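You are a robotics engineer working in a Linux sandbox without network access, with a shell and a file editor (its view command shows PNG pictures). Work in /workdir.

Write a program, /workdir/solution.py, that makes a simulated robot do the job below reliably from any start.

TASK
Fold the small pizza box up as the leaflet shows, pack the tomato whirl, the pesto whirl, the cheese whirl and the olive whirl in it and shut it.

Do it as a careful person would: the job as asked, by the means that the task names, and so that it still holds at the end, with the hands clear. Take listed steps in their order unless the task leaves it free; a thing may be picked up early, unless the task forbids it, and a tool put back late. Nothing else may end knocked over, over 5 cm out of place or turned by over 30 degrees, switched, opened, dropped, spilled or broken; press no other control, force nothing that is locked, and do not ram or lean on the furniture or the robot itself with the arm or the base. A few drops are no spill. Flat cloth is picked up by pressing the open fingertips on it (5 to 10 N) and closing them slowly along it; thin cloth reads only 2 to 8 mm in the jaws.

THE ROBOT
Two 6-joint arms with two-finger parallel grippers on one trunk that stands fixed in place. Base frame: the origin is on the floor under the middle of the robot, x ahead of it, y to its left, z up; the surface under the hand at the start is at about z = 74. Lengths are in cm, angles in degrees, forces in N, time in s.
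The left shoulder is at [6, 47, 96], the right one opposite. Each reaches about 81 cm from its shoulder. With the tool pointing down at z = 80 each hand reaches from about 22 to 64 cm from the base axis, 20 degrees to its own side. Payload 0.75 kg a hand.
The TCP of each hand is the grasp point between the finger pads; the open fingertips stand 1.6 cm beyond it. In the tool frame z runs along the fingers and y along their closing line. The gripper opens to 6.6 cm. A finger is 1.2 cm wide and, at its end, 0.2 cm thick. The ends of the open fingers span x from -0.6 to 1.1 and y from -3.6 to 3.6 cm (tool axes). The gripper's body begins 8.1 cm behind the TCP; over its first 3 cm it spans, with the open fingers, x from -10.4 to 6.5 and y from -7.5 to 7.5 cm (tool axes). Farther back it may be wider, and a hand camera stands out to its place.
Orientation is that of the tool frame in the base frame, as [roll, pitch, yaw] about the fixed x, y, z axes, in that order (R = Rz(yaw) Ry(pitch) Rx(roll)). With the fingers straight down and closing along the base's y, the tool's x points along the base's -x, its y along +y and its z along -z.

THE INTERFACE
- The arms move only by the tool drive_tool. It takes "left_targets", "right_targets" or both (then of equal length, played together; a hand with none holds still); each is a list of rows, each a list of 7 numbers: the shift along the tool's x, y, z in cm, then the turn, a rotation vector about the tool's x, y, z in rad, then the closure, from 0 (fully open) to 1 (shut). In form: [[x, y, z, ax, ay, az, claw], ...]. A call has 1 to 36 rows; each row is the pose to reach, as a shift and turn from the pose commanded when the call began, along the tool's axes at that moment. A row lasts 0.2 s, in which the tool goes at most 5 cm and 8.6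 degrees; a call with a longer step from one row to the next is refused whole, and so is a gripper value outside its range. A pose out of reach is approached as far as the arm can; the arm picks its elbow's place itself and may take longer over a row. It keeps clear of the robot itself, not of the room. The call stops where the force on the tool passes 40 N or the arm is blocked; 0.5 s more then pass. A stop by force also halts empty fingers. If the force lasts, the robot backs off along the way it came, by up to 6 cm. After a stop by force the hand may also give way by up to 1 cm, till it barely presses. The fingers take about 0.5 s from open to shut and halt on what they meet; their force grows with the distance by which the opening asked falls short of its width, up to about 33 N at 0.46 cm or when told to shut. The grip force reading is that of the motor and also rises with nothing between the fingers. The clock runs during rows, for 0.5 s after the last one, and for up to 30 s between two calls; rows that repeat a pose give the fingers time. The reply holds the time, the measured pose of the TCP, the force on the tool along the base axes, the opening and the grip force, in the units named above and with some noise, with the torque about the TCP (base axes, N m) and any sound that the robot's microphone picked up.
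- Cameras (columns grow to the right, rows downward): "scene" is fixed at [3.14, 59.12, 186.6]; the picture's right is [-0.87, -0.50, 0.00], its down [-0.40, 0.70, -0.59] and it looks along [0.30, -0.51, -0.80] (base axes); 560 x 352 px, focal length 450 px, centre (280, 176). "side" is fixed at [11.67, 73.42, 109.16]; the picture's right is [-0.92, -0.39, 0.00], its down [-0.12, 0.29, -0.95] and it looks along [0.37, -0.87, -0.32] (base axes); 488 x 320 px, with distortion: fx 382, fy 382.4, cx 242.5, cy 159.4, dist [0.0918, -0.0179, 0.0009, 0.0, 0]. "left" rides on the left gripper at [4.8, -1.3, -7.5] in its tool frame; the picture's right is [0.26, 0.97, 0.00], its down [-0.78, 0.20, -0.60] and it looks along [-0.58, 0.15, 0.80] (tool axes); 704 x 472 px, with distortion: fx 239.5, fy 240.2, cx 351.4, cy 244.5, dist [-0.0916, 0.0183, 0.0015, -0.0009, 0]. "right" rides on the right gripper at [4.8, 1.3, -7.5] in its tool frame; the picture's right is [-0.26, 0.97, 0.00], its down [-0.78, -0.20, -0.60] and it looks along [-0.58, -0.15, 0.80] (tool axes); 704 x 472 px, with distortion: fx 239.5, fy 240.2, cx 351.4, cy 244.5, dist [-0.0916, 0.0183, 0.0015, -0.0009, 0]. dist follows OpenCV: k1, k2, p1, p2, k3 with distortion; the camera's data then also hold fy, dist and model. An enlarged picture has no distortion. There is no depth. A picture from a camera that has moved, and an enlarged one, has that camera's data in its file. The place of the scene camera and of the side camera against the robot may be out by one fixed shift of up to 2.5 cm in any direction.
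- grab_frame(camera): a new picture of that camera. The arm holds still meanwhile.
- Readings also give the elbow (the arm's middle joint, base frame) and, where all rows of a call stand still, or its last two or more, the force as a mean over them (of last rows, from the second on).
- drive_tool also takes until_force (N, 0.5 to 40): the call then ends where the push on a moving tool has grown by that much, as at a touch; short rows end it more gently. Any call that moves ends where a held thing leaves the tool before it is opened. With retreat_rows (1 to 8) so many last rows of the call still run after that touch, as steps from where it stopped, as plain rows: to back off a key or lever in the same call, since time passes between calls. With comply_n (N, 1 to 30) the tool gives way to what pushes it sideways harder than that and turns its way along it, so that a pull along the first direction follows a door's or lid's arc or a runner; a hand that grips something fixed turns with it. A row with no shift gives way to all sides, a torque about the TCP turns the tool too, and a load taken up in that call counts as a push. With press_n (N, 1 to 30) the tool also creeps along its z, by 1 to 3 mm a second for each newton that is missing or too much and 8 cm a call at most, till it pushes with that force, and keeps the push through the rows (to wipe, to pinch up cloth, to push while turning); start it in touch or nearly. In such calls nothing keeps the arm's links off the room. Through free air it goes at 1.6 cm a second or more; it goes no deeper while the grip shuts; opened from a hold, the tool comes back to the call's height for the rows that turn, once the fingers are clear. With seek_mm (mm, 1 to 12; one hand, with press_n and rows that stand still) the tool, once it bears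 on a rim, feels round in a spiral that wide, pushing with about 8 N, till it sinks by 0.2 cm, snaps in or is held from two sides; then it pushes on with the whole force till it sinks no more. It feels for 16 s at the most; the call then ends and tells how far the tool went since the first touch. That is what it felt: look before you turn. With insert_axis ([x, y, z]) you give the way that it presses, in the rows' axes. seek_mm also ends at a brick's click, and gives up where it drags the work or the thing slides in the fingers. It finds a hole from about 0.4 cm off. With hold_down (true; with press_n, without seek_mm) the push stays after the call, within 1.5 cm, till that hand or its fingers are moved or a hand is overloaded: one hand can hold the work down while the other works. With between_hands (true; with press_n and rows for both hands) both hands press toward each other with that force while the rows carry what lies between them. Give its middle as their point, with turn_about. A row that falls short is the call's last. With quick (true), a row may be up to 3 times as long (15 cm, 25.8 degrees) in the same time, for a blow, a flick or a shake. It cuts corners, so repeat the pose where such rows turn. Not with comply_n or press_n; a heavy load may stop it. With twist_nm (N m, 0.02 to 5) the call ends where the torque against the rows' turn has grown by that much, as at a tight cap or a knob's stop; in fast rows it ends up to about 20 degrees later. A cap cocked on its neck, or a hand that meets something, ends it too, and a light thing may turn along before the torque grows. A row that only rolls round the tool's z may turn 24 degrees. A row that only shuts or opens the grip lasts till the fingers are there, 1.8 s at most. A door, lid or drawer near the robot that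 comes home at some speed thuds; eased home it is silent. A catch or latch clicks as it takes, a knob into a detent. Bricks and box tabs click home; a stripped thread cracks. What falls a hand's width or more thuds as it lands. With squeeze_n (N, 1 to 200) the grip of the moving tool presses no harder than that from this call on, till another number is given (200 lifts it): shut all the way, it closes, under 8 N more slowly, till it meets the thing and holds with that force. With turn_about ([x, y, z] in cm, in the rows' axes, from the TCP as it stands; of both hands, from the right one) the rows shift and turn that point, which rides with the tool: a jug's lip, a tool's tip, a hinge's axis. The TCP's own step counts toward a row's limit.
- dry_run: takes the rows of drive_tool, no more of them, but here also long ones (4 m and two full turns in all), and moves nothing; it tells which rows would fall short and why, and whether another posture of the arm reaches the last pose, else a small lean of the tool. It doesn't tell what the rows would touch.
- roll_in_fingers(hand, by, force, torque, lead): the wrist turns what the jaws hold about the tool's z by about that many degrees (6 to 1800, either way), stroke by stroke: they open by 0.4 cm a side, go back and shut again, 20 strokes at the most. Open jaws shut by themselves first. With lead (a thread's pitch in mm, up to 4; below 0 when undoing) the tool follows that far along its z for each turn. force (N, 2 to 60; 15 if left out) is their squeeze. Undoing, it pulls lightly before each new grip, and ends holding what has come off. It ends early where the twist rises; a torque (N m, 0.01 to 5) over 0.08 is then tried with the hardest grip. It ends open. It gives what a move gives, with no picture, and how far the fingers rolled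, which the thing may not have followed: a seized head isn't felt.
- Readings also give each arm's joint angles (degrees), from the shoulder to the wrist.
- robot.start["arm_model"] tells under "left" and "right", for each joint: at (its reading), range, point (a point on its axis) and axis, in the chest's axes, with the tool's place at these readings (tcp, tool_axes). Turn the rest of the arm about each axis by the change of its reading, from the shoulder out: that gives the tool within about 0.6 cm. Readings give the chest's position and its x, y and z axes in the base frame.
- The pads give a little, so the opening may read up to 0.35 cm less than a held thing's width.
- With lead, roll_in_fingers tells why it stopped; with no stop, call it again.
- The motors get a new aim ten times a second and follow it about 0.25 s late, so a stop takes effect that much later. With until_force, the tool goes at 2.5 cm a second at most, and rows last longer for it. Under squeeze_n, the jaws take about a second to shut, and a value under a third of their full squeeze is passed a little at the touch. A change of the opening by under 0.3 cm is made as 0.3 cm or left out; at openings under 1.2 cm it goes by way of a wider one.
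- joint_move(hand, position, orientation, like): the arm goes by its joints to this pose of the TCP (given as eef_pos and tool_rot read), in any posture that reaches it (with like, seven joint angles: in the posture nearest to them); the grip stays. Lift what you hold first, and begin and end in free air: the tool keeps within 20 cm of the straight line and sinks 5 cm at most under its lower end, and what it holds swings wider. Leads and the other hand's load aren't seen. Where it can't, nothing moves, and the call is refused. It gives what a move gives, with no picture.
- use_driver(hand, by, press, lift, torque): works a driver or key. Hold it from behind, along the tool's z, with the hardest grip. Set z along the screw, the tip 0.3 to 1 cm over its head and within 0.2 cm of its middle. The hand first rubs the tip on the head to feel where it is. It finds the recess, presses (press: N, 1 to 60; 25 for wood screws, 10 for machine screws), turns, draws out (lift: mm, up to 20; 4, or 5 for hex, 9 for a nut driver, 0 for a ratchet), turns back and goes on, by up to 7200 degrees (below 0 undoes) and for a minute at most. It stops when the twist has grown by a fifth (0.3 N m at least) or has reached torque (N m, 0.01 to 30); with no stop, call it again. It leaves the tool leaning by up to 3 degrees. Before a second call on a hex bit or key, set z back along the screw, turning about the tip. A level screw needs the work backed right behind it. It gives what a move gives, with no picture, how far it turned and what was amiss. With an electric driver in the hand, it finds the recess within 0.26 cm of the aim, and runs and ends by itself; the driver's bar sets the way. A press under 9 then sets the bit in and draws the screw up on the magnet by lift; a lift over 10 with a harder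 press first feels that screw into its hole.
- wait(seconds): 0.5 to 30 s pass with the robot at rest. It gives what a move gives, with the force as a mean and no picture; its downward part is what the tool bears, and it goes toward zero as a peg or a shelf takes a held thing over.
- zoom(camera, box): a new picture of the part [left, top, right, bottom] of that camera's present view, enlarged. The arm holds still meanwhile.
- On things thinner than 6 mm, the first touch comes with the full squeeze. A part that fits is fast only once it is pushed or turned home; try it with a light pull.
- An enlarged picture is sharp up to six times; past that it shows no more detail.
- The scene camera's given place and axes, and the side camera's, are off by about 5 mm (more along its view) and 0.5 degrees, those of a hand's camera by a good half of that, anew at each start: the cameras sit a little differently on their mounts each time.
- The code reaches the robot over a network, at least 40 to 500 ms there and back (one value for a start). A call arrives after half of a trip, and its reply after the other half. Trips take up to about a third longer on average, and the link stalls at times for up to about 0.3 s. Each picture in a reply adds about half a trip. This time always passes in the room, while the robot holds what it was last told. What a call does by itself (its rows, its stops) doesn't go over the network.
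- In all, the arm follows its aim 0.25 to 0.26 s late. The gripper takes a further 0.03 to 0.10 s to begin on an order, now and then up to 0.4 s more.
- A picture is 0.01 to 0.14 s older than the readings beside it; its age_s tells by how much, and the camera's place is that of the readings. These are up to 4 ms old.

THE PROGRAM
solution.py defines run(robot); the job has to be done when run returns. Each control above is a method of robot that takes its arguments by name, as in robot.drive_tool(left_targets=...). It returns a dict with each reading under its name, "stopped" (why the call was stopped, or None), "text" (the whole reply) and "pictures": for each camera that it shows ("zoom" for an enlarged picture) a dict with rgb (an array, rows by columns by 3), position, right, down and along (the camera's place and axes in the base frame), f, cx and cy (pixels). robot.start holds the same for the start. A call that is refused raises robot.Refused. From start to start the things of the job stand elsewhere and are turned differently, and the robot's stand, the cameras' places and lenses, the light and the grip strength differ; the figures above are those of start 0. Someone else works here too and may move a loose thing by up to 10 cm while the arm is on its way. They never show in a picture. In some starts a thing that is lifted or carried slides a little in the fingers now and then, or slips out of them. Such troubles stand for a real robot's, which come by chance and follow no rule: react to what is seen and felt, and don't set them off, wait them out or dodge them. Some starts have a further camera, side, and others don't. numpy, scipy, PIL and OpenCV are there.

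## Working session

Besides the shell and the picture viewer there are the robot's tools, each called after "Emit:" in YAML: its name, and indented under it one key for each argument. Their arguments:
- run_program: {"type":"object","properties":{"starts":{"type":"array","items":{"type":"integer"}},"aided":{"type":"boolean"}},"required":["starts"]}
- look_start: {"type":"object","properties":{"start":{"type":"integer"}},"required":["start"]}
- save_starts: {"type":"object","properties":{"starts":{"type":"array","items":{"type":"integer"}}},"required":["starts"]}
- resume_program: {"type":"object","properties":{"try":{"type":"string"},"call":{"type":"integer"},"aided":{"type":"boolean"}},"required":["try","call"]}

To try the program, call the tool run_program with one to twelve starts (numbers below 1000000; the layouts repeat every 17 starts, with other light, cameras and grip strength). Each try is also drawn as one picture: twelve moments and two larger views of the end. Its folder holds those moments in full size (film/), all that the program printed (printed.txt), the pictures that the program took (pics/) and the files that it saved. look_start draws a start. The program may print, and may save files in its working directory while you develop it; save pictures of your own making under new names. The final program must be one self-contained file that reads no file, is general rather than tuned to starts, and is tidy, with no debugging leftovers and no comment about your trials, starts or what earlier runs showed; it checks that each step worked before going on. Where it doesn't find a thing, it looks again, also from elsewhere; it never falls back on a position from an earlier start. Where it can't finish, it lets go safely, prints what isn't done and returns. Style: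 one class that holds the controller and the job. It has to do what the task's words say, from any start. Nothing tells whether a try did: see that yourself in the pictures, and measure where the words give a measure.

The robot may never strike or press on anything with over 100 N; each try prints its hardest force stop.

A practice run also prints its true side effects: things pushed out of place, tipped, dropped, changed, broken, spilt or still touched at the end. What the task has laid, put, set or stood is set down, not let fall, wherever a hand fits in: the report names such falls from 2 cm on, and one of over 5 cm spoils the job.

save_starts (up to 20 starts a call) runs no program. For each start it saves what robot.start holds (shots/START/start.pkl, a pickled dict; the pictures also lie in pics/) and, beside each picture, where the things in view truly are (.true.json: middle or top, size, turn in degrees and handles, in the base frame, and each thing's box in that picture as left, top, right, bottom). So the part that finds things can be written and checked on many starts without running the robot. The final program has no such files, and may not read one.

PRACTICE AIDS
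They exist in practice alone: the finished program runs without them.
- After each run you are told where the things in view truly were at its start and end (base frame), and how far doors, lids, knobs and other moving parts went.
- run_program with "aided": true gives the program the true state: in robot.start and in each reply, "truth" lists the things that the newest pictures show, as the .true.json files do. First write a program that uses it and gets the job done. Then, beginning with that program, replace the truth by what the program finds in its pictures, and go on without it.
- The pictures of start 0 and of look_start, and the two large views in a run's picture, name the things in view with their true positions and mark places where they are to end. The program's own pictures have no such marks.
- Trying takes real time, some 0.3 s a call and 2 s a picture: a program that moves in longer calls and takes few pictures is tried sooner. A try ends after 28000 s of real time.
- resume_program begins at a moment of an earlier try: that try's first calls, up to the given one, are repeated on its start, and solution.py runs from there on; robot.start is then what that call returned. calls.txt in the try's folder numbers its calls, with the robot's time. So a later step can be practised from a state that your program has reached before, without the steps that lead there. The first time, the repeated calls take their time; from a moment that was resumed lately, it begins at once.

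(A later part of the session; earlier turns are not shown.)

Emit:
run_program:
  starts: [1,2,5,10,12,13,14,15,17,20]
  aided: true

```text
start 1: the program ran to its end; ended at 1931 s after 864 calls; force stops 9, the hardest at 45 N; side effects: none; picture: runs/085_start1/film.png
truly, at the start (base frame, cm): small pizza box middle [41.1, 13.0, 74.1], turned 175.0 degrees; tomato whirl middle [48.4, -27.9, 75.5], turned -99.0 degrees; small pizza box inside top [41.0, 12.9, 74.3], turned 175.0 degrees; pesto whirl middle [47.1, -36.4, 75.5], turned -29.0 degrees; cheese whirl middle [56.9, -29.2, 75.5], turned 41.0 degrees; olive whirl middle [55.6, -37.7, 75.5], turned 111.0 degrees; small pizza box right back ear middle [29.5, 2.7, 74.1], turned to 0.0 degrees (shut 90.0, open 0.0); small pizza box lid flap middle [38.5, -19.0, 74.1], turned to 0.0 degrees (shut 90.0, open 0.0); small pizza box right lid wing middle [29.6, -8.4, 74.1], turned to 0.0 degrees (shut 90.0, open 0.0); small pizza box back wall middle [40.2, 1.9, 74.1], turned to -0.0 degrees (shut 90.0, open 0.0); small pizza box lid middle [39.3, -8.8, 74.1], turned to 0.0 degrees (shut 90.0, open 0.0); small pizza box right side middle [30.4, 13.9, 74.1], turned to -0.0 degrees (shut 90.0, open 0.0); small baking tray middle [52.0, -32.8, 74.5], turned -99.0 degrees; small pizza box left back ear middle [50.8, 1.1, 74.1], turned to 0.0 degrees (shut 90.0, open 0.0); small pizza box left lid wing middle [49.0, -9.9, 74.1], turned to 0.0 degrees (shut 90.0, open 0.0); small pizza box right front ear middle [31.3, 25.1, 74.1], turned to -0.0 degrees (shut 90.0, open 0.0)
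truly, at the end (base frame, cm): small pizza box middle [37.3, 4.7, 74.1], turned 178.0 degrees; tomato whirl middle [34.8, 2.4, 75.4], turned -146.0 degrees; small pizza box inside top [37.3, 4.5, 74.3], turned 178.0 degrees; pesto whirl middle [41.3, 2.1, 75.4], turned -32.0 degrees; cheese whirl middle [35.5, 8.5, 75.4], turned 48.0 degrees; olive whirl middle [41.8, 8.5, 75.4], turned 115.0 degrees; small pizza box wall top middle [37.7, 13.0, 79.3], turned to 85.2 degrees (shut 90.0, open 0.0); small pizza box right front ear middle [32.4, 13.2, 76.7], turned to 89.6 degrees (shut 90.0, open 0.0); small pizza box front wall middle [37.7, 13.3, 76.7], turned to 89.5 degrees (shut 90.0, open 0.0); small pizza box inner wall middle [37.7, 12.6, 76.8], turned to 94.0 degrees (shut 90.0, open 0.0); small pizza box lid flap middle [37.6, 12.2, 76.6], turned to 86.2 degrees (shut 90.0, open 0.0); small pizza box left front ear middle [42.9, 12.8, 76.7], turned to 89.6 degrees (shut 90.0, open 0.0); small baking tray middle [52.3, -33.1, 74.5], turned -98.0 degrees; small pizza box back wall middle [37.0, -4.1, 76.7], turned to 88.3 degrees (shut 90.0, open 0.0); small pizza box right back ear middle [31.7, -3.2, 76.7], turned to 95.2 degrees (shut 90.0, open 0.0); small pizza box left back ear middle [42.3, -3.6, 76.7], turned to 95.3 degrees (shut 90.0, open 0.0)
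truly, parts that move: small pizza box right back ear turns from 90 (shut) to 0 (open) degrees: 0 at the start, -9.4 to 172 on the way, 95.2 at the end; small pizza box lid flap turns from 90 (shut) to 0 (open) degrees: 0 at the start, 0 to 122.3 on the way, 86.2 at the end; small pizza box right lid wing turns from 90 (shut) to 0 (open) degrees: 0 at the start, 0 to 167.1 on the way, 88.9 at the end; small pizza box back wall turns from 90 (shut) to 0 (open) degrees: -0 at the start, -0.8 to 90.7 on the way, 88.3 at the end; small pizza box lid turns from 90 (shut) to 0 (open) degrees: 0 at the start, -1.7 to 93.7 on the way, 93.7 at the end; small pizza box right side turns from 90 (shut) to 0 (open) degrees: -0 at the start, -0.1 to 139.9 on the way, 89.7 at the end; small pizza box left back ear turns from 90 (shut) to 0 (open) degrees: 0 at the start, -18.7 to 172 on the way, 95.3 at the end; small pizza box left lid wing turns from 90 (shut) to 0 (open) degrees: 0 at the start, 0 to 170.5 on the way, 91.8 at the end

start 2: the program ran to its end; ended at 1378 s after 569 calls; force stops 9, the hardest at 40 N; side effects: none; picture: runs/085_start2/film.png
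truly, at the start (base frame, cm): small pizza box middle [53.0, 21.6, 74.1], turned 158.0 degrees; tomato whirl middle [44.3, -30.4, 75.5], turned -121.0 degrees; small pizza box inside top [52.9, 21.5, 74.3], turned 158.0 degrees; pesto whirl middle [39.8, -37.8, 75.5], turned -51.0 degrees; cheese whirl middle [51.6, -34.8, 75.5], turned 19.0 degrees; olive whirl middle [47.2, -42.2, 75.5], turned 89.0 degrees; small baking tray middle [45.7, -36.3, 74.5], turned -121.0 degrees; small pizza box right lid wing middle [35.5, 4.8, 74.1], turned to 0.0 degrees (shut 90.0, open 0.0); small pizza box right back ear middle [38.8, 15.4, 74.1], turned to 0.0 degrees (shut 90.0, open 0.0); small pizza box lid middle [44.6, 1.4, 74.1], turned to 0.0 degrees (shut 90.0, open 0.0); small pizza box lid flap middle [40.7, -8.1, 74.1], turned to 0.0 degrees (shut 90.0, open 0.0); small pizza box back wall middle [48.7, 11.3, 74.1], turned to -0.0 degrees (shut 90.0, open 0.0); small pizza box left lid wing middle [53.4, -2.6, 74.1], turned to 0.0 degrees (shut 90.0, open 0.0); small pizza box right side middle [43.1, 25.7, 74.1], turned to -0.0 degrees (shut 90.0, open 0.0); small pizza box left back ear middle [58.6, 7.2, 74.1], turned to 0.0 degrees (shut 90.0, open 0.0)
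truly, at the end (base frame, cm): small pizza box middle [38.0, 13.6, 74.1], turned -179.0 degrees; tomato whirl middle [44.3, -30.4, 75.5], turned -121.0 degrees; small pizza box inside top [38.0, 13.4, 74.3], turned -179.0 degrees; pesto whirl middle [39.8, -37.8, 75.5], turned -51.0 degrees; cheese whirl middle [51.6, -34.8, 75.5], turned 19.0 degrees; olive whirl middle [47.2, -42.2, 75.5], turned 89.0 degrees; small pizza box inner wall middle [37.8, 24.5, 81.4], turned to 15.9 degrees (shut 90.0, open 0.0); small pizza box wall top middle [37.8, 25.2, 78.7], turned to 35.8 degrees (shut 90.0, open 0.0); small pizza box right front ear middle [31.5, 22.1, 77.6], turned to 84.2 degrees (shut 90.0, open 0.0); small pizza box front wall middle [37.8, 23.7, 76.2], turned to 54.6 degrees (shut 90.0, open 0.0); small pizza box left front ear middle [43.6, 22.4, 77.2], turned to 82.4 degrees (shut 90.0, open 0.0); small pizza box lid flap middle [38.6, -18.6, 74.2], turned to 0.1 degrees (shut 90.0, open 0.0); small baking tray middle [45.7, -36.3, 74.5], turned -121.0 degrees; small pizza box right side middle [28.9, 13.4, 76.6], turned to 69.2 degrees (shut 90.0, open 0.0); small pizza box right lid wing middle [28.7, -8.8, 74.2], turned to 0.4 degrees (shut 90.0, open 0.0); small pizza box lid middle [38.4, -8.3, 74.1], turned to -0.0 degrees (shut 90.0, open 0.0)
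truly, parts that move: small pizza box right lid wing turns from 90 (shut) to 0 (open) degrees: 0 at the start, 0 to 0.4 on the way, 0.4 at the end; small pizza box right back ear turns from 90 (shut) to 0 (open) degrees: 0 at the start, 0 to 155 on the way, 61.2 at the end; small pizza box lid turns from 90 (shut) to 0 (open) degrees: 0 at the start, 0 to 3.8 on the way, -0 at the end; small pizza box lid flap turns from 90 (shut) to 0 (open) degrees: 0 at the start, 0 to 0.2 on the way, 0.1 at the end; small pizza box back wall turns from 90 (shut) to 0 (open) degrees: -0 at the start, -1.5 to 5.8 on the way, 0 at the end; small pizza box left lid wing turns from 90 (shut) to 0 (open) degrees: 0 at the start, 0 to 0.3 on the way, 0.3 at the end; small pizza box right side turns from 90 (shut) to 0 (open) degrees: -0 at the start, -0 to 127.5 on the way, 69.2 at the end; small pizza box left back ear turns from 90 (shut) to 0 (open) degrees: 0 at the start, -11.4 to 152.5 on the way, 64.3 at the end

start 5: the program ran to its end; ended at 1428 s after 715 calls; force stops 0; side effects: wj whirl0 broken; picture: runs/085_start5/film.png
truly, at the start (base frame, cm): small pizza box middle [44.0, 12.7, 74.1], turned 172.0 degrees; tomato whirl middle [37.1, -33.6, 75.5], turned -115.0 degrees; small pizza box inside top [44.0, 12.5, 74.3], turned 172.0 degrees; pesto whirl middle [33.4, -41.4, 75.5], turned -45.0 degrees; cheese whirl middle [44.9, -37.2, 75.5], turned 25.0 degrees; olive whirl middle [41.2, -45.0, 75.5], turned 95.0 degrees; small baking tray middle [39.2, -39.3, 74.5], turned -115.0 degrees; small pizza box right back ear middle [31.9, 3.1, 74.1], turned to 0.0 degrees (shut 90.0, open 0.0); small pizza box right lid wing middle [31.3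, -8.0, 74.1], turned to 0.0 degrees (shut 90.0, open 0.0); small pizza box lid flap middle [39.4, -19.2, 74.1], turned to 0.0 degrees (shut 90.0, open 0.0); small pizza box right side middle [33.4, 14.2, 74.1], turned to -0.0 degrees (shut 90.0, open 0.0); small pizza box back wall middle [42.4, 1.6, 74.1], turned to -0.0 degrees (shut 90.0, open 0.0); small pizza box lid middle [40.9, -9.0, 74.1], turned to 0.0 degrees (shut 90.0, open 0.0); small pizza box right front ear middle [35.1, 25.3, 74.1], turned to -0.0 degrees (shut 90.0, open 0.0); small pizza box left back ear middle [53.0, 0.1, 74.1], turned to 0.0 degrees (shut 90.0, open 0.0); small pizza box left lid wing middle [50.4, -10.7, 74.1], turned to 0.0 degrees (shut 90.0, open 0.0)
truly, at the end (base frame, cm): small pizza box middle [35.6, 5.8, 74.1], turned 179.0 degrees; tomato whirl middle [33.2, 3.4, 75.2], turned -114.0 degrees; small pizza box inside top [35.6, 5.6, 74.3], turned 179.0 degrees; pesto whirl middle [39.7, 3.0, 75.4], turned -47.0 degrees; cheese whirl middle [33.6, 9.3, 75.4], turned 22.0 degrees; olive whirl middle [40.2, 9.8, 75.4], turned 89.0 degrees; small pizza box wall top middle [35.8, 14.1, 79.3], turned to 86.4 degrees (shut 90.0, open 0.0); small baking tray middle [39.2, -38.3, 74.5], turned -115.0 degrees; small pizza box front wall middle [35.8, 14.5, 76.7], turned to 89.4 degrees (shut 90.0, open 0.0); small pizza box inner wall middle [35.8, 13.7, 76.8], turned to 92.7 degrees (shut 90.0, open 0.0); small pizza box right front ear middle [30.6, 14.2, 76.7], turned to 89.6 degrees (shut 90.0, open 0.0); small pizza box left front ear middle [41.0, 14.0, 76.7], turned to 89.6 degrees (shut 90.0, open 0.0); small pizza box lid flap middle [35.8, 13.3, 76.5], turned to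 86.0 degrees (shut 90.0, open 0.0); small pizza box back wall middle [35.5, -3.0, 76.7], turned to 88.4 degrees (shut 90.0, open 0.0); small pizza box right back ear middle [30.2, -2.5, 76.7], turned to 89.9 degrees (shut 90.0, open 0.0); small pizza box left back ear middle [40.8, -2.7, 76.7], turned to 89.9 degrees (shut 90.0, open 0.0)
truly, parts that move: small pizza box right back ear turns from 90 (shut) to 0 (open) degrees: 0 at the start, -11.2 to 172 on the way, 89.9 at the end; small pizza box right lid wing turns from 90 (shut) to 0 (open) degrees: 0 at the start, 0 to 170.9 on the way, 89.2 at the end; small pizza box lid flap turns from 90 (shut) to 0 (open) degrees: 0 at the start, 0 to 121.6 on the way, 86 at the end; small pizza box right side turns from 90 (shut) to 0 (open) degrees: -0 at the start, -0 to 140.6 on the way, 89.6 at the end; small pizza box back wall turns from 90 (shut) to 0 (open) degrees: -0 at the start, -0.6 to 90.6 on the way, 88.4 at the end; small pizza box lid turns from 90 (shut) to 0 (open) degrees: 0 at the start, -1.2 to 93.9 on the way, 93.9 at the end; small pizza box right front ear turns from 90 (shut) to 0 (open) degrees: -0 at the start, -11.2 to 148 on the way, 89.6 at the end; small pizza box left back ear turns from 90 (shut) to 0 (open) degrees: 0 at the start, -10.6 to 172 on the way, 89.9 at the end

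start 10: the program ran to its end; ended at 1401 s after 712 calls; force stops 0; side effects: none; picture: runs/085_start10/film.png
truly, at the start (base frame, cm): small pizza box middle [35.1, 14.5, 74.1], turned -177.0 degrees; tomato whirl middle [45.2, -30.1, 75.5], turned -96.0 degrees; small pizza box inside top [35.2, 14.4, 74.3], turned -177.0 degrees; pesto whirl middle [44.3, -38.6, 75.5], turned -26.0 degrees; cheese whirl middle [53.8, -31.0, 75.5], turned 44.0 degrees; olive whirl middle [52.9, -39.5, 75.5], turned 114.0 degrees; green collar middle [41.0, -82.0, 75.1], turned 0.0 degrees; small pizza box right back ear middle [25.1, 2.8, 74.1], turned to 0.0 degrees (shut 90.0, open 0.0); small pizza box back wall middle [35.7, 3.3, 74.1], turned to -0.0 degrees (shut 90.0, open 0.0); teat middle [44.0, -92.0, 76.1], turned -90.0 degrees; small pizza box right lid wing middle [26.7, -8.2, 74.1], turned to 0.0 degrees (shut 90.0, open 0.0); small pizza box lid middle [36.3, -7.4, 74.1], turned to 0.0 degrees (shut 90.0, open 0.0); small pizza box right side middle [24.4, 13.9, 74.1], turned to -0.0 degrees (shut 90.0, open 0.0); green teat cover middle [52.0, -81.0, 76.3], turned 0.0 degrees; small pizza box left back ear middle [46.4, 3.9, 74.1], turned to 0.0 degrees (shut 90.0, open 0.0); small pizza box left lid wing middle [46.0, -7.2, 74.1], turned to 0.0 degrees (shut 90.0, open 0.0)
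truly, at the end (base frame, cm): small pizza box middle [35.3, 5.4, 74.1], turned -179.0 degrees; tomato whirl middle [32.9, 3.0, 75.4], turned -119.0 degrees; small pizza box inside top [35.3, 5.2, 74.3], turned -179.0 degrees; pesto whirl middle [39.5, 2.9, 75.4], turned -30.0 degrees; cheese whirl middle [33.2, 8.8, 75.4], turned 75.0 degrees; olive whirl middle [39.6, 9.7, 75.4], turned 120.0 degrees; small pizza box wall top middle [35.1, 13.7, 79.3], turned to 86.6 degrees (shut 90.0, open 0.0); small pizza box front wall middle [35.1, 14.0, 76.7], turned to 89.4 degrees (shut 90.0, open 0.0); small pizza box inner wall middle [35.1, 13.3, 76.8], turned to 92.6 degrees (shut 90.0, open 0.0); small pizza box right front ear middle [29.9, 13.6, 76.7], turned to 89.6 degrees (shut 90.0, open 0.0); small baking tray middle [49.1, -34.8, 74.5], turned -96.0 degrees; small pizza box left front ear middle [40.3, 13.8, 76.7], turned to 89.6 degrees (shut 90.0, open 0.0); small pizza box lid flap middle [35.1, 12.9, 76.5], turned to 85.9 degrees (shut 90.0, open 0.0); small pizza box back wall middle [35.4, -3.4, 76.7], turned to 88.3 degrees (shut 90.0, open 0.0); small pizza box right back ear middle [30.1, -3.0, 76.7], turned to 90.4 degrees (shut 90.0, open 0.0); small pizza box left back ear middle [40.7, -2.8, 76.7], turned to 90.4 degrees (shut 90.0, open 0.0)
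truly, parts that move: small pizza box right back ear turns from 90 (shut) to 0 (open) degrees: 0 at the start, -6.4 to 172 on the way, 90.4 at the end; small pizza box back wall turns from 90 (shut) to 0 (open) degrees: -0 at the start, -0.6 to 90.6 on the way, 88.3 at the end; small pizza box right lid wing turns from 90 (shut) to 0 (open) degrees: 0 at the start, 0 to 171.7 on the way, 89.7 at the end; small pizza box lid turns from 90 (shut) to 0 (open) degrees: 0 at the start, -3.5 to 94 on the way, 94 at the end; small pizza box right side turns from 90 (shut) to 0 (open) degrees: -0 at the start, -0 to 138.2 on the way, 89.6 at the end; small pizza box left back ear turns from 90 (shut) to 0 (open) degrees: 0 at the start, -13.9 to 172 on the way, 90.4 at the end; small pizza box left lid wing turns from 90 (shut) to 0 (open) degrees: 0 at the start, 0 to 172 on the way, 93.9 at the end; small pizza box lid flap turns from 90 (shut) to 0 (open) degrees: 0 at the start, 0 to 121.3 on the way, 85.9 at the end

start 12: the program ran to its end; ended at 2007 s after 985 calls; force stops 11, the hardest at 40 N; side effects: none; picture: runs/085_start12/film.png
truly, at the start (base frame, cm): small pizza box middle [49.4, 20.4, 74.1], turned 172.0 degrees; tomato whirl middle [40.5, -30.3, 75.5], turned -88.0 degrees; small pizza box inside top [49.4, 20.2, 74.3], turned 172.0 degrees; pesto whirl middle [40.7, -38.9, 75.5], turned -18.0 degrees; cheese whirl middle [49.1, -30.0, 75.5], turned 52.0 degrees; olive whirl middle [49.3, -38.6, 75.5], turned 122.0 degrees; small pizza box right lid wing middle [36.6, -0.2, 74.1], turned to 0.0 degrees (shut 90.0, open 0.0); small pizza box right back ear middle [37.2, 10.9, 74.1], turned to 0.0 degrees (shut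 90.0, open 0.0); small pizza box lid middle [46.2, -1.3, 74.1], turned to 0.0 degrees (shut 90.0, open 0.0); small pizza box back wall middle [47.8, 9.2, 74.1], turned to -0.0 degrees (shut 90.0, open 0.0); small baking tray middle [44.9, -34.4, 74.5], turned -88.0 degrees; small pizza box lid flap middle [44.7, -11.5, 74.1], turned to 0.0 degrees (shut 90.0, open 0.0); small pizza box right side middle [38.8, 21.9, 74.1], turned to -0.0 degrees (shut 90.0, open 0.0); small pizza box left lid wing middle [55.7, -3.1, 74.1], turned to 0.0 degrees (shut 90.0, open 0.0); small pizza box left back ear middle [58.4, 7.7, 74.1], turned to 0.0 degrees (shut 90.0, open 0.0); small pizza box left side middle [60.0, 18.8, 74.1], turned to -0.0 degrees (shut 90.0, open 0.0)
truly, at the end (base frame, cm): small pizza box middle [37.5, 10.1, 74.1], turned 180.0 degrees; tomato whirl middle [40.8, -27.4, 75.5], turned -94.0 degrees; small pizza box inside top [37.5, 10.0, 74.3], turned 180.0 degrees; pesto whirl middle [40.6, -38.2, 75.5], turned -19.0 degrees; cheese whirl middle [49.1, -29.4, 75.5], turned 51.0 degrees; olive whirl middle [49.2, -38.0, 75.5], turned 120.0 degrees; small pizza box lid flap middle [37.5, -18.4, 85.8], turned to 41.2 degrees (shut 90.0, open 0.0); small pizza box right lid wing middle [29.8, -9.7, 82.1], turned to 89.7 degrees (shut 90.0, open 0.0); small pizza box wall top middle [37.5, 18.5, 79.3], turned to 84.1 degrees (shut 90.0, open 0.0); small pizza box lid middle [37.5, -10.3, 80.2], turned to -0.3 degrees (shut 90.0, open 0.0); small pizza box right front ear middle [32.2, 18.5, 76.8], turned to 89.6 degrees (shut 90.0, open 0.0); small pizza box front wall middle [37.5, 18.8, 76.7], turned to 89.5 degrees (shut 90.0, open 0.0); small pizza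 box left lid wing middle [45.1, -9.7, 82.1], turned to 91.8 degrees (shut 90.0, open 0.0); small pizza box inner wall middle [37.5, 18.1, 76.8], turned to 95.1 degrees (shut 90.0, open 0.0); small baking tray middle [44.8, -33.4, 74.5], turned -90.0 degrees; small pizza box left front ear middle [42.8, 18.5, 76.8], turned to 89.6 degrees (shut 90.0, open 0.0)
truly, parts that move: small pizza box right lid wing turns from 90 (shut) to 0 (open) degrees: 0 at the start, -0.2 to 172 on the way, 89.7 at the end; small pizza box right back ear turns from 90 (shut) to 0 (open) degrees: 0 at the start, -8.4 to 172 on the way, 95.4 at the end; small pizza box lid turns from 90 (shut) to 0 (open) degrees: 0 at the start, -1.2 to 10.9 on the way, -0.3 at the end; small pizza box back wall turns from 90 (shut) to 0 (open) degrees: -0 at the start, -0.5 to 90.7 on the way, 27.2 at the end; small pizza box lid flap turns from 90 (shut) to 0 (open) degrees: 0 at the start, 0 to 98.1 on the way, 41.2 at the end; small pizza box right side turns from 90 (shut) to 0 (open) degrees: -0 at the start, -0 to 138.2 on the way, 88.9 at the end; small pizza box left lid wing turns from 90 (shut) to 0 (open) degrees: 0 at the start, 0 to 171.2 on the way, 91.8 at the end; small pizza box left back ear turns from 90 (shut) to 0 (open) degrees: 0 at the start, -7.9 to 172 on the way, 96 at the end

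start 13: the program ran to its end; ended at 909 s after 449 calls; force stops 14, the hardest at 47 N; side effects: none; picture: runs/085_start13/film.png
truly, at the start (base frame, cm): small pizza box middle [33.2, 10.9, 74.1], turned -160.0 degrees; tomato whirl middle [32.8, -33.2, 75.5], turned -116.0 degrees; small pizza box inside top [33.2, 10.8, 74.3], turned -160.0 degrees; pesto whirl middle [28.9, -40.9, 75.5], turned -46.0 degrees; cheese whirl middle [40.5, -37.0, 75.5], turned 24.0 degrees; olive whirl middle [36.6, -44.7, 75.5], turned 94.0 degrees; small pizza box right back ear middle [26.9, -3.2, 74.1], turned to 0.0 degrees (shut 90.0, open 0.0); small pizza box back wall middle [37.0, 0.4, 74.1], turned to -0.0 degrees (shut 90.0, open 0.0); small pizza box right side middle [23.1, 7.3, 74.1], turned to 0.0 degrees (shut 90.0, open 0.0); small pizza box right lid wing middle [31.5, -13.3, 74.1], turned to 0.0 degrees (shut 90.0, open 0.0); small pizza box lid middle [40.6, -9.7, 74.1], turned to 0.0 degrees (shut 90.0, open 0.0); small pizza box left back ear middle [47.0, 4.0, 74.1], turned to 0.0 degrees (shut 90.0, open 0.0); small pizza box left side middle [43.3, 14.5, 74.1], turned to -0.0 degrees (shut 90.0, open 0.0); small pizza box right front ear middle [19.3, 17.9, 74.1], turned to -0.0 degrees (shut 90.0, open 0.0); small baking tray middle [34.7, -38.9, 74.5], turned -116.0 degrees; small pizza box left lid wing middle [49.8, -6.8, 74.1], turned to 0.0 degrees (shut 90.0, open 0.0)
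truly, at the end (base frame, cm): small pizza box middle [37.2, 19.5, 74.2], turned 180.0 degrees; tomato whirl middle [32.8, -33.2, 75.5], turned -116.0 degrees; small pizza box inside top [37.2, 19.3, 74.3], turned 180.0 degrees; pesto whirl middle [28.9, -40.9, 75.5], turned -46.0 degrees; cheese whirl middle [40.5, -37.0, 75.5], turned 24.0 degrees; olive whirl middle [36.6, -44.7, 75.5], turned 94.0 degrees; small pizza box wall top middle [37.3, 27.8, 79.4], turned to 70.3 degrees (shut 90.0, open 0.0); small pizza box front wall middle [37.3, 28.1, 76.7], turned to 89.6 degrees (shut 90.0, open 0.0); small pizza box inner wall middle [37.3, 27.3, 77.0], turned to 106.0 degrees (shut 90.0, open 0.0); small pizza box left front ear middle [42.6, 27.8, 76.8], turned to 89.6 degrees (shut 90.0, open 0.0); small pizza box right side middle [29.0, 19.5, 76.7], turned to 88.3 degrees (shut 90.0, open 0.0); small baking tray middle [34.7, -38.9, 74.5], turned -116.0 degrees; small pizza box left side middle [45.5, 19.4, 76.7], turned to 88.3 degrees (shut 90.0, open 0.0); small pizza box lid flap middle [37.1, -12.7, 74.2], turned to 0.1 degrees (shut 90.0, open 0.0); small pizza box right back ear middle [31.8, 10.6, 76.8], turned to 79.2 degrees (shut 90.0, open 0.0); small pizza box left back ear middle [42.6, 10.8, 76.8], turned to 83.0 degrees (shut 90.0, open 0.0)
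truly, parts that move: small pizza box right back ear turns from 90 (shut) to 0 (open) degrees: 0 at the start, -9.2 to 149.9 on the way, 79.2 at the end; small pizza box back wall turns from 90 (shut) to 0 (open) degrees: -0 at the start, -0.5 to 1.5 on the way, -0 at the end; small pizza box right side turns from 90 (shut) to 0 (open) degrees: 0 at the start, 0 to 139.7 on the way, 88.3 at the end; small pizza box right lid wing turns from 90 (shut) to 0 (open) degrees: 0 at the start, 0 to 0.3 on the way, 0.3 at the end; small pizza box lid turns from 90 (shut) to 0 (open) degrees: 0 at the start, 0 to 0.6 on the way, 0.2 at the end; small pizza box left back ear turns from 90 (shut) to 0 (open) degrees: 0 at the start, -10.5 to 152 on the way, 83 at the end; small pizza box left side turns from 90 (shut) to 0 (open) degrees: -0 at the start, -0 to 140.3 on the way, 88.3 at the end; small pizza box right front ear turns from 90 (shut) to 0 (open) degrees: -0 at the start, -9.2 to 148.4 on the way, 89.6 at the end

start 14: the program ran to its end; ended at 1357 s after 729 calls; force stops 0; side effects: none; picture: runs/085_start14/film.png
truly, at the start (base frame, cm): small pizza box middle [33.1, 11.2, 74.1], turned 161.0 degrees; tomato whirl middle [28.0, -39.0, 75.5], turned -93.0 degrees; small pizza box inside top [33.1, 11.1, 74.3], turned 161.0 degrees; pesto whirl middle [27.6, -47.5, 75.5], turned -23.0 degrees; cheese whirl middle [36.6, -39.4, 75.5], turned 47.0 degrees; olive whirl middle [36.2, -48.0, 75.5], turned 117.0 degrees; small baking tray middle [32.1, -43.5, 74.5], turned -93.0 degrees; small pizza box back wall middle [29.5, 0.6, 74.1], turned to -0.0 degrees (shut 90.0, open 0.0); small pizza box lid middle [26.0, -9.5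, 74.1], turned to 0.0 degrees (shut 90.0, open 0.0); small pizza box right back ear middle [19.4, 4.2, 74.1], turned to 0.0 degrees (shut 90.0, open 0.0); small pizza box left back ear middle [39.6, -2.8, 74.1], turned to 0.0 degrees (shut 90.0, open 0.0); small pizza box right lid wing middle [16.7, -6.6, 74.1], turned to 0.0 degrees (shut 90.0, open 0.0); small pizza box left lid wing middle [35.0, -12.9, 74.1], turned to 0.0 degrees (shut 90.0, open 0.0); small pizza box right side middle [23.0, 14.7, 74.1], turned to -0.0 degrees (shut 90.0, open 0.0); small pizza box left side middle [43.3, 7.8, 74.1], turned to -0.0 degrees (shut 90.0, open 0.0); small pizza box lid flap middle [22.7, -19.2, 74.1], turned to 0.0 degrees (shut 90.0, open 0.0)
truly, at the end (base frame, cm): small pizza box middle [35.3, 4.2, 74.1], turned 180.0 degrees; tomato whirl middle [33.3, 1.9, 75.4], turned -98.0 degrees; small pizza box inside top [35.3, 4.1, 74.3], turned 180.0 degrees; pesto whirl middle [39.5, 1.6, 75.4], turned -25.0 degrees; cheese whirl middle [33.3, 7.9, 75.4], turned 48.0 degrees; olive whirl middle [39.7, 8.1, 75.4], turned 119.0 degrees; small baking tray middle [32.1, -43.5, 74.5], turned -93.0 degrees; small pizza box wall top middle [35.3, 12.6, 79.3], turned to 86.5 degrees (shut 90.0, open 0.0); small pizza box front wall middle [35.3, 12.9, 76.7], turned to 89.4 degrees (shut 90.0, open 0.0); small pizza box right front ear middle [30.1, 12.6, 76.7], turned to 89.6 degrees (shut 90.0, open 0.0); small pizza box inner wall middle [35.3, 12.2, 76.8], turned to 92.7 degrees (shut 90.0, open 0.0); small pizza box left front ear middle [40.6, 12.6, 76.7], turned to 89.6 degrees (shut 90.0, open 0.0); small pizza box lid flap middle [35.3, 11.8, 76.5], turned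 to 85.7 degrees (shut 90.0, open 0.0); small pizza box back wall middle [35.3, -4.5, 76.7], turned to 88.1 degrees (shut 90.0, open 0.0); small pizza box right back ear middle [30.0, -4.1, 76.7], turned to 90.3 degrees (shut 90.0, open 0.0); small pizza box left back ear middle [40.6, -4.1, 76.7], turned to 90.3 degrees (shut 90.0, open 0.0)
truly, parts that move: small pizza box back wall turns from 90 (shut) to 0 (open) degrees: -0 at the start, -0.8 to 90.6 on the way, 88.1 at the end; small pizza box lid turns from 90 (shut) to 0 (open) degrees: 0 at the start, -1 to 94.1 on the way, 94.1 at the end; small pizza box right back ear turns from 90 (shut) to 0 (open) degrees: 0 at the start, -6.3 to 170.1 on the way, 90.3 at the end; small pizza box left back ear turns from 90 (shut) to 0 (open) degrees: 0 at the start, -8.8 to 172 on the way, 90.3 at the end; small pizza box right lid wing turns from 90 (shut) to 0 (open) degrees: 0 at the start, 0 to 171.1 on the way, 88.8 at the end; small pizza box left lid wing turns from 90 (shut) to 0 (open) degrees: 0 at the start, 0 to 169.3 on the way, 88.8 at the end; small pizza box right side turns from 90 (shut) to 0 (open) degrees: -0 at the start, -0 to 138 on the way, 89.6 at the end; small pizza box left side turns from 90 (shut) to 0 (open) degrees: -0 at the start, -0 to 139.4 on the way, 89.6 at the end

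start 15: the program ran to its end; ended at 2128 s after 906 calls; force stops 11, the hardest at 40 N; side effects: none; picture: runs/085_start15/film.png
truly, at the start (base frame, cm): small pizza box middle [31.0, 19.3, 74.1], turned -108.0 degrees; tomato whirl middle [56.8, -17.4, 75.5], turned -50.0 degrees; small pizza box inside top [31.1, 19.3, 74.3], turned -108.0 degrees; pesto whirl middle [62.4, -23.9, 75.5], turned 20.0 degrees; cheese whirl middle [63.4, -11.8, 75.5], turned 90.0 degrees; olive whirl middle [68.9, -18.4, 75.5], turned 160.0 degrees; small pizza box right side middle [27.7, 9.1, 74.1], turned to -0.0 degrees (shut 90.0, open 0.0); small pizza box back wall middle [41.7, 15.9, 74.1], turned to -0.0 degrees (shut 90.0, open 0.0); small pizza box right back ear middle [38.3, 5.7, 74.1], turned to 0.0 degrees (shut 90.0, open 0.0); small pizza box front wall middle [20.3, 22.7, 74.1], turned to -0.0 degrees (shut 90.0, open 0.0); small pizza box right front ear middle [17.0, 12.6, 74.1], turned to -0.0 degrees (shut 90.0, open 0.0); small pizza box left side middle [34.3, 29.5, 74.1], turned to -0.0 degrees (shut 90.0, open 0.0); small pizza box left back ear middle [44.9, 26.1, 74.1], turned to 0.0 degrees (shut 90.0, open 0.0); small pizza box wall top middle [17.5, 23.6, 74.1], turned to -0.0 degrees (shut 90.0, open 0.0); small pizza box lid middle [51.8, 12.6, 74.1], turned to 0.0 degrees (shut 90.0, open 0.0); small pizza box right lid wing middle [49.2, 3.3, 74.1], turned to 0.0 degrees (shut 90.0, open 0.0)
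truly, at the end (base frame, cm): small pizza box middle [35.3, 6.1, 74.1], turned -180.0 degrees; tomato whirl middle [33.0, 4.0, 75.4], turned -54.0 degrees; small pizza box inside top [35.3, 5.9, 74.3], turned -180.0 degrees; pesto whirl middle [39.3, 4.0, 75.4], turned 12.0 degrees; cheese whirl middle [33.8, 9.6, 75.4], turned 90.0 degrees; olive whirl middle [39.6, 10.6, 75.4], turned 167.0 degrees; small pizza box wall top middle [35.3, 14.4, 79.3], turned to 84.3 degrees (shut 90.0, open 0.0); small pizza box front wall middle [35.3, 14.7, 76.7], turned to 89.5 degrees (shut 90.0, open 0.0); small pizza box lid flap middle [35.3, 13.6, 77.7], turned to 88.8 degrees (shut 90.0, open 0.0); small pizza box inner wall middle [35.3, 14.0, 76.8], turned to 94.8 degrees (shut 90.0, open 0.0); small pizza box right front ear middle [30.1, 14.4, 76.7], turned to 89.6 degrees (shut 90.0, open 0.0); small pizza box left front ear middle [40.5, 14.4, 76.7], turned to 89.6 degrees (shut 90.0, open 0.0); small pizza box back wall middle [35.3, -2.7, 76.7], turned to 87.4 degrees (shut 90.0, open 0.0); small pizza box right back ear middle [30.0, -2.3, 76.7], turned to 89.4 degrees (shut 90.0, open 0.0); small pizza box lid middle [35.3, 5.3, 79.5], turned to 90.6 degrees (shut 90.0, open 0.0); small pizza box left back ear middle [40.6, -2.3, 76.7], turned to 89.4 degrees (shut 90.0, open 0.0)
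truly, parts that move: small pizza box right side turns from 90 (shut) to 0 (open) degrees: -0 at the start, -0 to 139.2 on the way, 89.9 at the end; small pizza box back wall turns from 90 (shut) to 0 (open) degrees: -0 at the start, -0.5 to 91.3 on the way, 87.4 at the end; small pizza box right back ear turns from 90 (shut) to 0 (open) degrees: 0 at the start, -8.4 to 172 on the way, 89.4 at the end; small pizza box front wall turns from 90 (shut) to 0 (open) degrees: -0 at the start, -0.1 to 90.5 on the way, 89.5 at the end; small pizza box right front ear turns from 90 (shut) to 0 (open) degrees: -0 at the start, -8.4 to 149.7 on the way, 89.6 at the end; small pizza box left side turns from 90 (shut) to 0 (open) degrees: -0 at the start, -0 to 138.3 on the way, 89.9 at the end; small pizza box left back ear turns from 90 (shut) to 0 (open) degrees: 0 at the start, -6.8 to 172 on the way, 89.4 at the end; small pizza box wall top turns from 90 (shut) to 0 (open) degrees: -0 at the start, -0.1 to 97.6 on the way, 84.3 at the end

start 17: the program ran to its end; ended at 1320 s after 704 calls; force stops 1, the hardest at 40 N; side effects: none; picture: runs/085_start17/film.png
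truly, at the start (base frame, cm): small pizza box middle [33.2, 11.5, 74.1], turned -151.0 degrees; tomato whirl middle [46.4, -33.0, 75.5], turned -70.0 degrees; small pizza box inside top [33.3, 11.3, 74.3], turned -151.0 degrees; pesto whirl middle [49.4, -41.1, 75.5], turned 0.0 degrees; cheese whirl middle [54.5, -30.1, 75.5], turned 70.0 degrees; olive whirl middle [57.4, -38.1, 75.5], turned 140.0 degrees; small pizza box back wall middle [38.7, 1.7, 74.1], turned to -0.0 degrees (shut 90.0, open 0.0); small pizza box right back ear middle [29.3, -3.5, 74.1], turned to 0.0 degrees (shut 90.0, open 0.0); small pizza box right side middle [23.8, 6.3, 74.1], turned to -0.0 degrees (shut 90.0, open 0.0); small baking tray middle [51.9, -35.6, 74.5], turned -70.0 degrees; small pizza box left back ear middle [48.0, 7.0, 74.1], turned to 0.0 degrees (shut 90.0, open 0.0); small pizza box lid middle [43.9, -7.6, 74.1], turned to 0.0 degrees (shut 90.0, open 0.0); small pizza box left side middle [42.5, 16.7, 74.1], turned to -0.0 degrees (shut 90.0, open 0.0); small pizza box right lid wing middle [35.6, -12.7, 74.1], turned to 0.0 degrees (shut 90.0, open 0.0); small pizza box left lid wing middle [52.5, -3.2, 74.1], turned to 0.0 degrees (shut 90.0, open 0.0); small pizza box front wall middle [27.7, 21.3, 74.1], turned to -0.0 degrees (shut 90.0, open 0.0)
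truly, at the end (base frame, cm): small pizza box middle [34.9, 5.5, 74.1], turned -180.0 degrees; tomato whirl middle [32.7, 3.4, 75.4], turned -73.0 degrees; small pizza box inside top [34.9, 5.3, 74.3], turned -180.0 degrees; pesto whirl middle [39.0, 3.1, 75.4], turned 4.0 degrees; cheese whirl middle [32.7, 9.2, 75.4], turned 67.0 degrees; olive whirl middle [39.2, 10.0, 75.4], turned 146.0 degrees; small pizza box wall top middle [34.8, 13.8, 79.3], turned to 85.1 degrees (shut 90.0, open 0.0); small pizza box front wall middle [34.8, 14.2, 76.7], turned to 89.5 degrees (shut 90.0, open 0.0); small pizza box inner wall middle [34.8, 13.5, 76.8], turned to 94.1 degrees (shut 90.0, open 0.0); small pizza box right front ear middle [29.6, 13.8, 76.7], turned to 89.6 degrees (shut 90.0, open 0.0); small pizza box left front ear middle [40.1, 13.9, 76.7], turned to 89.6 degrees (shut 90.0, open 0.0); small pizza box lid flap middle [34.8, 13.0, 76.5], turned to 86.0 degrees (shut 90.0, open 0.0); small baking tray middle [51.9, -35.6, 74.5], turned -70.0 degrees; small pizza box back wall middle [35.0, -3.3, 76.7], turned to 88.2 degrees (shut 90.0, open 0.0); small pizza box right back ear middle [29.7, -2.9, 76.7], turned to 89.8 degrees (shut 90.0, open 0.0); small pizza box left back ear middle [40.3, -2.8, 76.7], turned to 89.7 degrees (shut 90.0, open 0.0)
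truly, parts that move: small pizza box back wall turns from 90 (shut) to 0 (open) degrees: -0 at the start, -1.1 to 90.6 on the way, 88.2 at the end; small pizza box right back ear turns from 90 (shut) to 0 (open) degrees: 0 at the start, -10.2 to 172 on the way, 89.8 at the end; small pizza box right side turns from 90 (shut) to 0 (open) degrees: -0 at the start, -0 to 139.3 on the way, 89.6 at the end; small pizza box left back ear turns from 90 (shut) to 0 (open) degrees: 0 at the start, -1.4 to 172 on the way, 89.7 at the end; small pizza box lid turns from 90 (shut) to 0 (open) degrees: 0 at the start, -1.2 to 93.9 on the way, 93.9 at the end; small pizza box left side turns from 90 (shut) to 0 (open) degrees: -0 at the start, -0 to 132.1 on the way, 89.6 at the end; small pizza box right lid wing turns from 90 (shut) to 0 (open) degrees: 0 at the start, 0 to 170.6 on the way, 90.4 at the end; small pizza box left lid wing turns from 90 (shut) to 0 (open) degrees: 0 at the start, 0 to 172 on the way, 89 at the end

start 20: the program ran to its end; ended at 1826 s after 926 calls; force stops 1, the hardest at 40 N; side effects: none; picture: runs/085_start20/film.png
truly, at the start (base frame, cm): small pizza box middle [38.6, 13.1, 74.1], turned -157.0 degrees; tomato whirl middle [44.8, -29.1, 75.5], turned -89.0 degrees; small pizza box inside top [38.6, 12.9, 74.3], turned -157.0 degrees; pesto whirl middle [44.9, -37.7, 75.5], turned -19.0 degrees; cheese whirl middle [53.4, -29.0, 75.5], turned 51.0 degrees; olive whirl middle [53.5, -37.6, 75.5], turned 121.0 degrees; small pizza box right back ear middle [33.0, -1.4, 74.1], turned to 0.0 degrees (shut 90.0, open 0.0); small pizza box right side middle [28.7, 8.9, 74.1], turned to 0.0 degrees (shut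 90.0, open 0.0); small pizza box back wall middle [42.9, 2.7, 74.1], turned to -0.0 degrees (shut 90.0, open 0.0); small pizza box right lid wing middle [38.2, -11.2, 74.1], turned to 0.0 degrees (shut 90.0, open 0.0); small pizza box lid middle [47.0, -7.1, 74.1], turned to 0.0 degrees (shut 90.0, open 0.0); small pizza box right front ear middle [24.3, 19.3, 74.1], turned to -0.0 degrees (shut 90.0, open 0.0); small pizza box left back ear middle [52.7, 6.9, 74.1], turned to 0.0 degrees (shut 90.0, open 0.0); small pizza box left side middle [48.4, 17.2, 74.1], turned to -0.0 degrees (shut 90.0, open 0.0); small pizza box front wall middle [34.2, 23.4, 74.1], turned to -0.0 degrees (shut 90.0, open 0.0); small pizza box wall top middle [33.1, 26.1, 74.1], turned to -0.0 degrees (shut 90.0, open 0.0)
truly, at the end (base frame, cm): small pizza box middle [35.2, 4.8, 74.1], turned -180.0 degrees; tomato whirl middle [32.9, 2.4, 75.4], turned -24.0 degrees; small pizza box inside top [35.2, 4.7, 74.3], turned -180.0 degrees; pesto whirl middle [39.2, 2.3, 75.4], turned -17.0 degrees; cheese whirl middle [32.8, 8.9, 75.4], turned 33.0 degrees; olive whirl middle [39.6, 9.0, 75.4], turned 124.0 degrees; small pizza box wall top middle [35.2, 13.2, 79.3], turned to 85.4 degrees (shut 90.0, open 0.0); small pizza box front wall middle [35.2, 13.5, 76.7], turned to 89.5 degrees (shut 90.0, open 0.0); small baking tray middle [49.2, -33.4, 74.5], turned -89.0 degrees; small pizza box inner wall middle [35.2, 12.8, 76.8], turned to 93.7 degrees (shut 90.0, open 0.0); small pizza box right front ear middle [29.9, 13.2, 76.7], turned to 89.6 degrees (shut 90.0, open 0.0); small pizza box left front ear middle [40.4, 13.2, 76.7], turned to 89.6 degrees (shut 90.0, open 0.0); small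 pizza box lid flap middle [35.2, 12.4, 76.5], turned to 86.1 degrees (shut 90.0, open 0.0); small pizza box back wall middle [35.2, -3.9, 76.7], turned to 88.5 degrees (shut 90.0, open 0.0); small pizza box right back ear middle [29.9, -3.5, 76.7], turned to 90.6 degrees (shut 90.0, open 0.0); small pizza box left back ear middle [40.5, -3.4, 76.7], turned to 90.7 degrees (shut 90.0, open 0.0)
truly, parts that move: small pizza box right back ear turns from 90 (shut) to 0 (open) degrees: 0 at the start, -6.6 to 172 on the way, 90.6 at the end; small pizza box right side turns from 90 (shut) to 0 (open) degrees: 0 at the start, 0 to 138.2 on the way, 89.6 at the end; small pizza box back wall turns from 90 (shut) to 0 (open) degrees: -0 at the start, -1.4 to 90.6 on the way, 88.5 at the end; small pizza box right lid wing turns from 90 (shut) to 0 (open) degrees: 0 at the start, 0 to 172 on the way, 89.5 at the end; small pizza box lid turns from 90 (shut) to 0 (open) degrees: 0 at the start, -1.2 to 93.9 on the way, 93.9 at the end; small pizza box right front ear turns from 90 (shut) to 0 (open) degrees: -0 at the start, -6.6 to 148.9 on the way, 89.6 at the end; small pizza box left back ear turns from 90 (shut) to 0 (open) degrees: 0 at the start, -7.8 to 172 on the way, 90.7 at the end; small pizza box left side turns from 90 (shut) to 0 (open) degrees: -0 at the start, -0 to 138.6 on the way, 89.6 at the end
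```

```bash
cd /workdir; cat > st <<'EOF'
#!/bin/sh
# step summary of a run: ./st RUN
for d in /workdir/runs/$1*/; do echo $(basename $d) $(grep -E '^==' $d/log.txt | sed -E 's/== ([0-9]+) [^:]*: (ok|FAILED) t=([0-9]+).*/\1:\2@\3/' | sed 's/:ok//' | tr '\n' ' '); grep -E '^Trying|Error' $d/log.txt | cut -c11-120 | uniq -c; done
EOF
chmod +x st; ./st 085; python3 ps.py 085 | awk '{print $1,$2,$3}' | grep -v ' +$' ; ./rl 085
```

```text
085_start1 0@5 1@764 2@836 3@908 4@1030 5@1113 6@1187 7@1470 8@1536 9@1593 10@1843 11@1924
      1 fold up the sides: the right side doesn't stay up.
      1 pack the whirls: the box isn't where it was expected.
085_start10 0@9 1@322 2@406 3@445 4@530 5@604 6@649 7@990 8@1053 9@1125 10@1325 11@1395
      1 pack the whirls: the box isn't where it was expected.
085_start12 0@5 1@385 2@472 3@536 4@646 5@824 6@872 7@1592 8@1647 9@1701 10:FAILED@2007
      1 roll the front wall in: the tabs aren't in their slots.
      1 fold the wings: the right wing doesn't stay up.
      4 pack the whirls: the box isn't where it was expected.
085_start13 0@6 1@409 2@495 3@600 4@688 5:FAILED@909
      1 raise the front wall: the left hand was stopped.
      4 roll the front wall in: the tabs aren't in their slots.
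085_start14 0@6 1@366 2@448 3@486 4@568 5@636 6@678 7@1011 8@1063 9@1115 10@1284 11@1351
085_start15 0@10 1@369 2@463 3@540 4@637 5@724 6@836 7@1639 8@1724 9@1816 10@2030 11@2121
      1 square the back ears: the box isn't where it was expected.
      1 fold the wings: the right wing doesn't stay up.
085_start17 0@5 1@388 2@449 3@547 4@626 5@699 6@740 7@983 8@1041 9@1092 10@1247 11@1314
      1 raise the front wall: the left hand was stopped.
085_start2 0@6 1@653 2@726 3@803 4@903 5:FAILED@1378
      4 roll the front wall in: the left hand was stopped.
085_start20 0@5 1@440 2@505 3@569 4@650 5@723 6@768 7@1470 8@1527 9@1598 10@1754 11@1821
      1 fold the wings: the left wing doesn't stay up.
085_start5 0@4 1@327 2@408 3@449 4@532 5@610 6@653 7@1040 8@1102 9@1178 10@1349 11@1422
085/1 rs -+
085/1 ls ++
085/10 ls ++
085/10 rw -+
085/10 lw -+
085/12 ls -++
085/13 ls ++
085/14 ls ++
085/14 rw ---+
085/14 lw -+
085/15 lw --+
085/17 ls -++
085/2 ls ++
085/20 ls -+++
085/20 rw --+
085/20 lw --------------
085/5 ls -++
085/5 rw ---+
085/5 lw --+
{'rs': [10, 11,
/workdir/runs/085_start1/
   rs=65 fr=36 to=6 ls=78 in=12 > L(35/35 3/6 15/12) r[fr91 to62 in23] r[in21] r[to78 in23] r[to98 in25] r[in40] r[in46] r[fr89 to95 in54] p[in61 tilt2] p[in64 tilt2] p[to90 in72] p[to83 in83 tilt1] p[to75 in95 tilt1] p[to71 in103 tilt1] p[in110 tilt1] p[tilt1] CLICK p[to80 in100] p[] L(89/90 82/80 94/100) s[to89 in90] s[] L(89/89 82/89 95/90) in=90 lfe=90 @=35.3,19.9,181
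/workdir/runs/085_start10/
   rs=74 ls=76 fr=35 to=3 in=16 > L(31/32 4/3 16/16) r[fr91 to52 in30] r[in28] r[to73 in31] r[fr89 to93] r[to97 in46] r[] r[in56] p[in60 tilt1] p[in64 tilt2] p[to89 in73 tilt2] p[to82 in84] p[to76 in94] p[to71 in103 tilt2] p[in108 tilt1] p[to74] p[to80 in101] p[in99] L(89/90 82/80 95/99) CLICK s[to90 in89] s[] L(89/89 82/90 95/89) rfe=90 in=89 @=35.4,19.3,180
/workdir/runs/085_start12/
   rs=62 ls=77 fr=35 to=3 in=15 > L(31/32 3/2 16/14) r[fr90 to53 in28] r[in26] r[to71] r[to92 in28] r[to98 in44] r[] r[in51] p[in61] p[to94 in64] p[to91 in69] p[to88 in75] p[to84 in81] p[to80 in88] p[to76 in94] p[] p[fr52 to54 in49] L(49/52 43/54 65/49)  tabs aren't in their slots.
/workdir/runs/085_start13/
   rs=78 ls=76 fr=33 to=1 in=17 > L(31/32 3/1 16/17) r[fr90 to51 in32] r[in30] r[to64] r[fr88 to86 in32] r[to97 in42] r[in44] r[in52] p[in59] p[in63] p[fr90 to93 in67] p[to89 in74] p[to84 in81] p[to81 in86] p[to76 in93] p[in95] p[to70 in109] L(89/90 82/70 95/109) s[] s[] L(90/90 82/70 95/108) s![] s[] L(89/90 82/70 95/108) s![] s[] L(90/90 82/70 95/108)  tabs aren't in their slots.
/workdir/runs/085_start14/
   rs=73 ls=74 fr=35 to=2 in=14 > L(33/35 3/2 16/14) r[fr91 to58 in25] r[] r[to79] r[to96] r[to98 in44] r[in46] r[in52] p[in58 tilt1] p[to96 in61 tilt2] p[fr89 to94 in67 tilt2] p[to85 in80 tilt1] p[to78 in90 tilt1] p[to71 in102 tilt1] p[to74 in106] p[tilt1] p[to79 in101] p[in99] L(89/90 81/80 95/99) CLICK s[to89 in90] s[] L(89/89 82/89 95/90) in=90 rfe=90 @=35.9,19.1,179
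/workdir/runs/085_start15/
   rs=76 fr=37 ls=75 to=2 in=15 > L(37/37 2/2 14/15) r[fr90 to57 in28] r[in25] r[to77 in27] r[to97] r[in48] r[] r[in55] p[in62 tilt1] p[to94 in66 tilt1] p[to91 in71 tilt1] p[to85 in80 tilt1] p[to78 in91 tilt1] p[to72 in100 tilt1] p[to70 in108 tilt1] p[to73 tilt1] CLICK p[to80 in100] p[] L(90/90 82/80 94/99) s[to90 in89] s[] L(90/89 82/90 95/89) lfe=90 in=89 @=36.1,19.1,179
/workdir/runs/085_start17/
   rs=78 ls=70 fr=34 to=2 in=16 > L(32/32 2/2 15/16) r[fr90 to54 in30] r[in28] r[to72 in31] r[fr88 to96 in28] r[in48] r[in51] r[to94 in54] p[in62 tilt2] p[to87 in75 tilt3] p[to81 in84 tilt1] p[in87 tilt1] p[to74 in97 tilt1] p[fr90 to70 in106 tilt1] p[in110] p[tilt1] p[to78 in102] p[] L(90/90 83/78 95/101) CLICK s[to89 in91] s[] L(90/89 83/88 95/91) in=91 rfe=90 @=35.7,19.4,180
/workdir/runs/085_start2/
   rs=69 ls=76 fr=34 to=5 in=14 > L(34/34 3/4 15/14) r[fr91 to59 in24] r[to56] r[to62 in28] r[in34] r![to66 in30] : the left hand was stopped.
/workdir/runs/085_start20/
   rs=74 ls=77 fr=34 to=4 in=14 > L(32/33 4/4 16/14) r[fr90 to61 in26] r[] r[to80] r[to97 in29] r[in47] r[in50] r[fr88 in52] p[in62 tilt1] p[to81 in82 tilt2] p[to84 tilt1] p[to80 in87 tilt1] p[to74 in96 tilt2] p[fr90 to70 in105 tilt1] p[to73 in107 tilt1] p[tilt1] p[to78 in103] p[in101] L(90/90 83/78 95/101) CLICK s[to89 in90] s[] L(90/89 83/89 95/90) lfe=90 in=90 @=35.4,19.1,180
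/workdir/runs/085_start5/
   rs=77 fr=36 to=6 ls=75 in=11 > L(35/35 3/6 16/11) r[fr90 to62 in21] r[to60 in19] r[to82 in21] r[to98 in24] r[in44] r[in49] r[] p[in60 tilt2] p[fr88 to81 in79] p[to84 in81 tilt2] p[to79 in88 tilt2] p[to74 in97 tilt1] p[fr90 to70 in105 tilt1] p[to73 in107] p[tilt1] p[to77 in103] p[in101] L(89/90 82/78 95/101) CLICK s[to91 in89] s[] L(89/89 82/91 95/88) in=88 lfe=90 @=37.0,19.0,179
```

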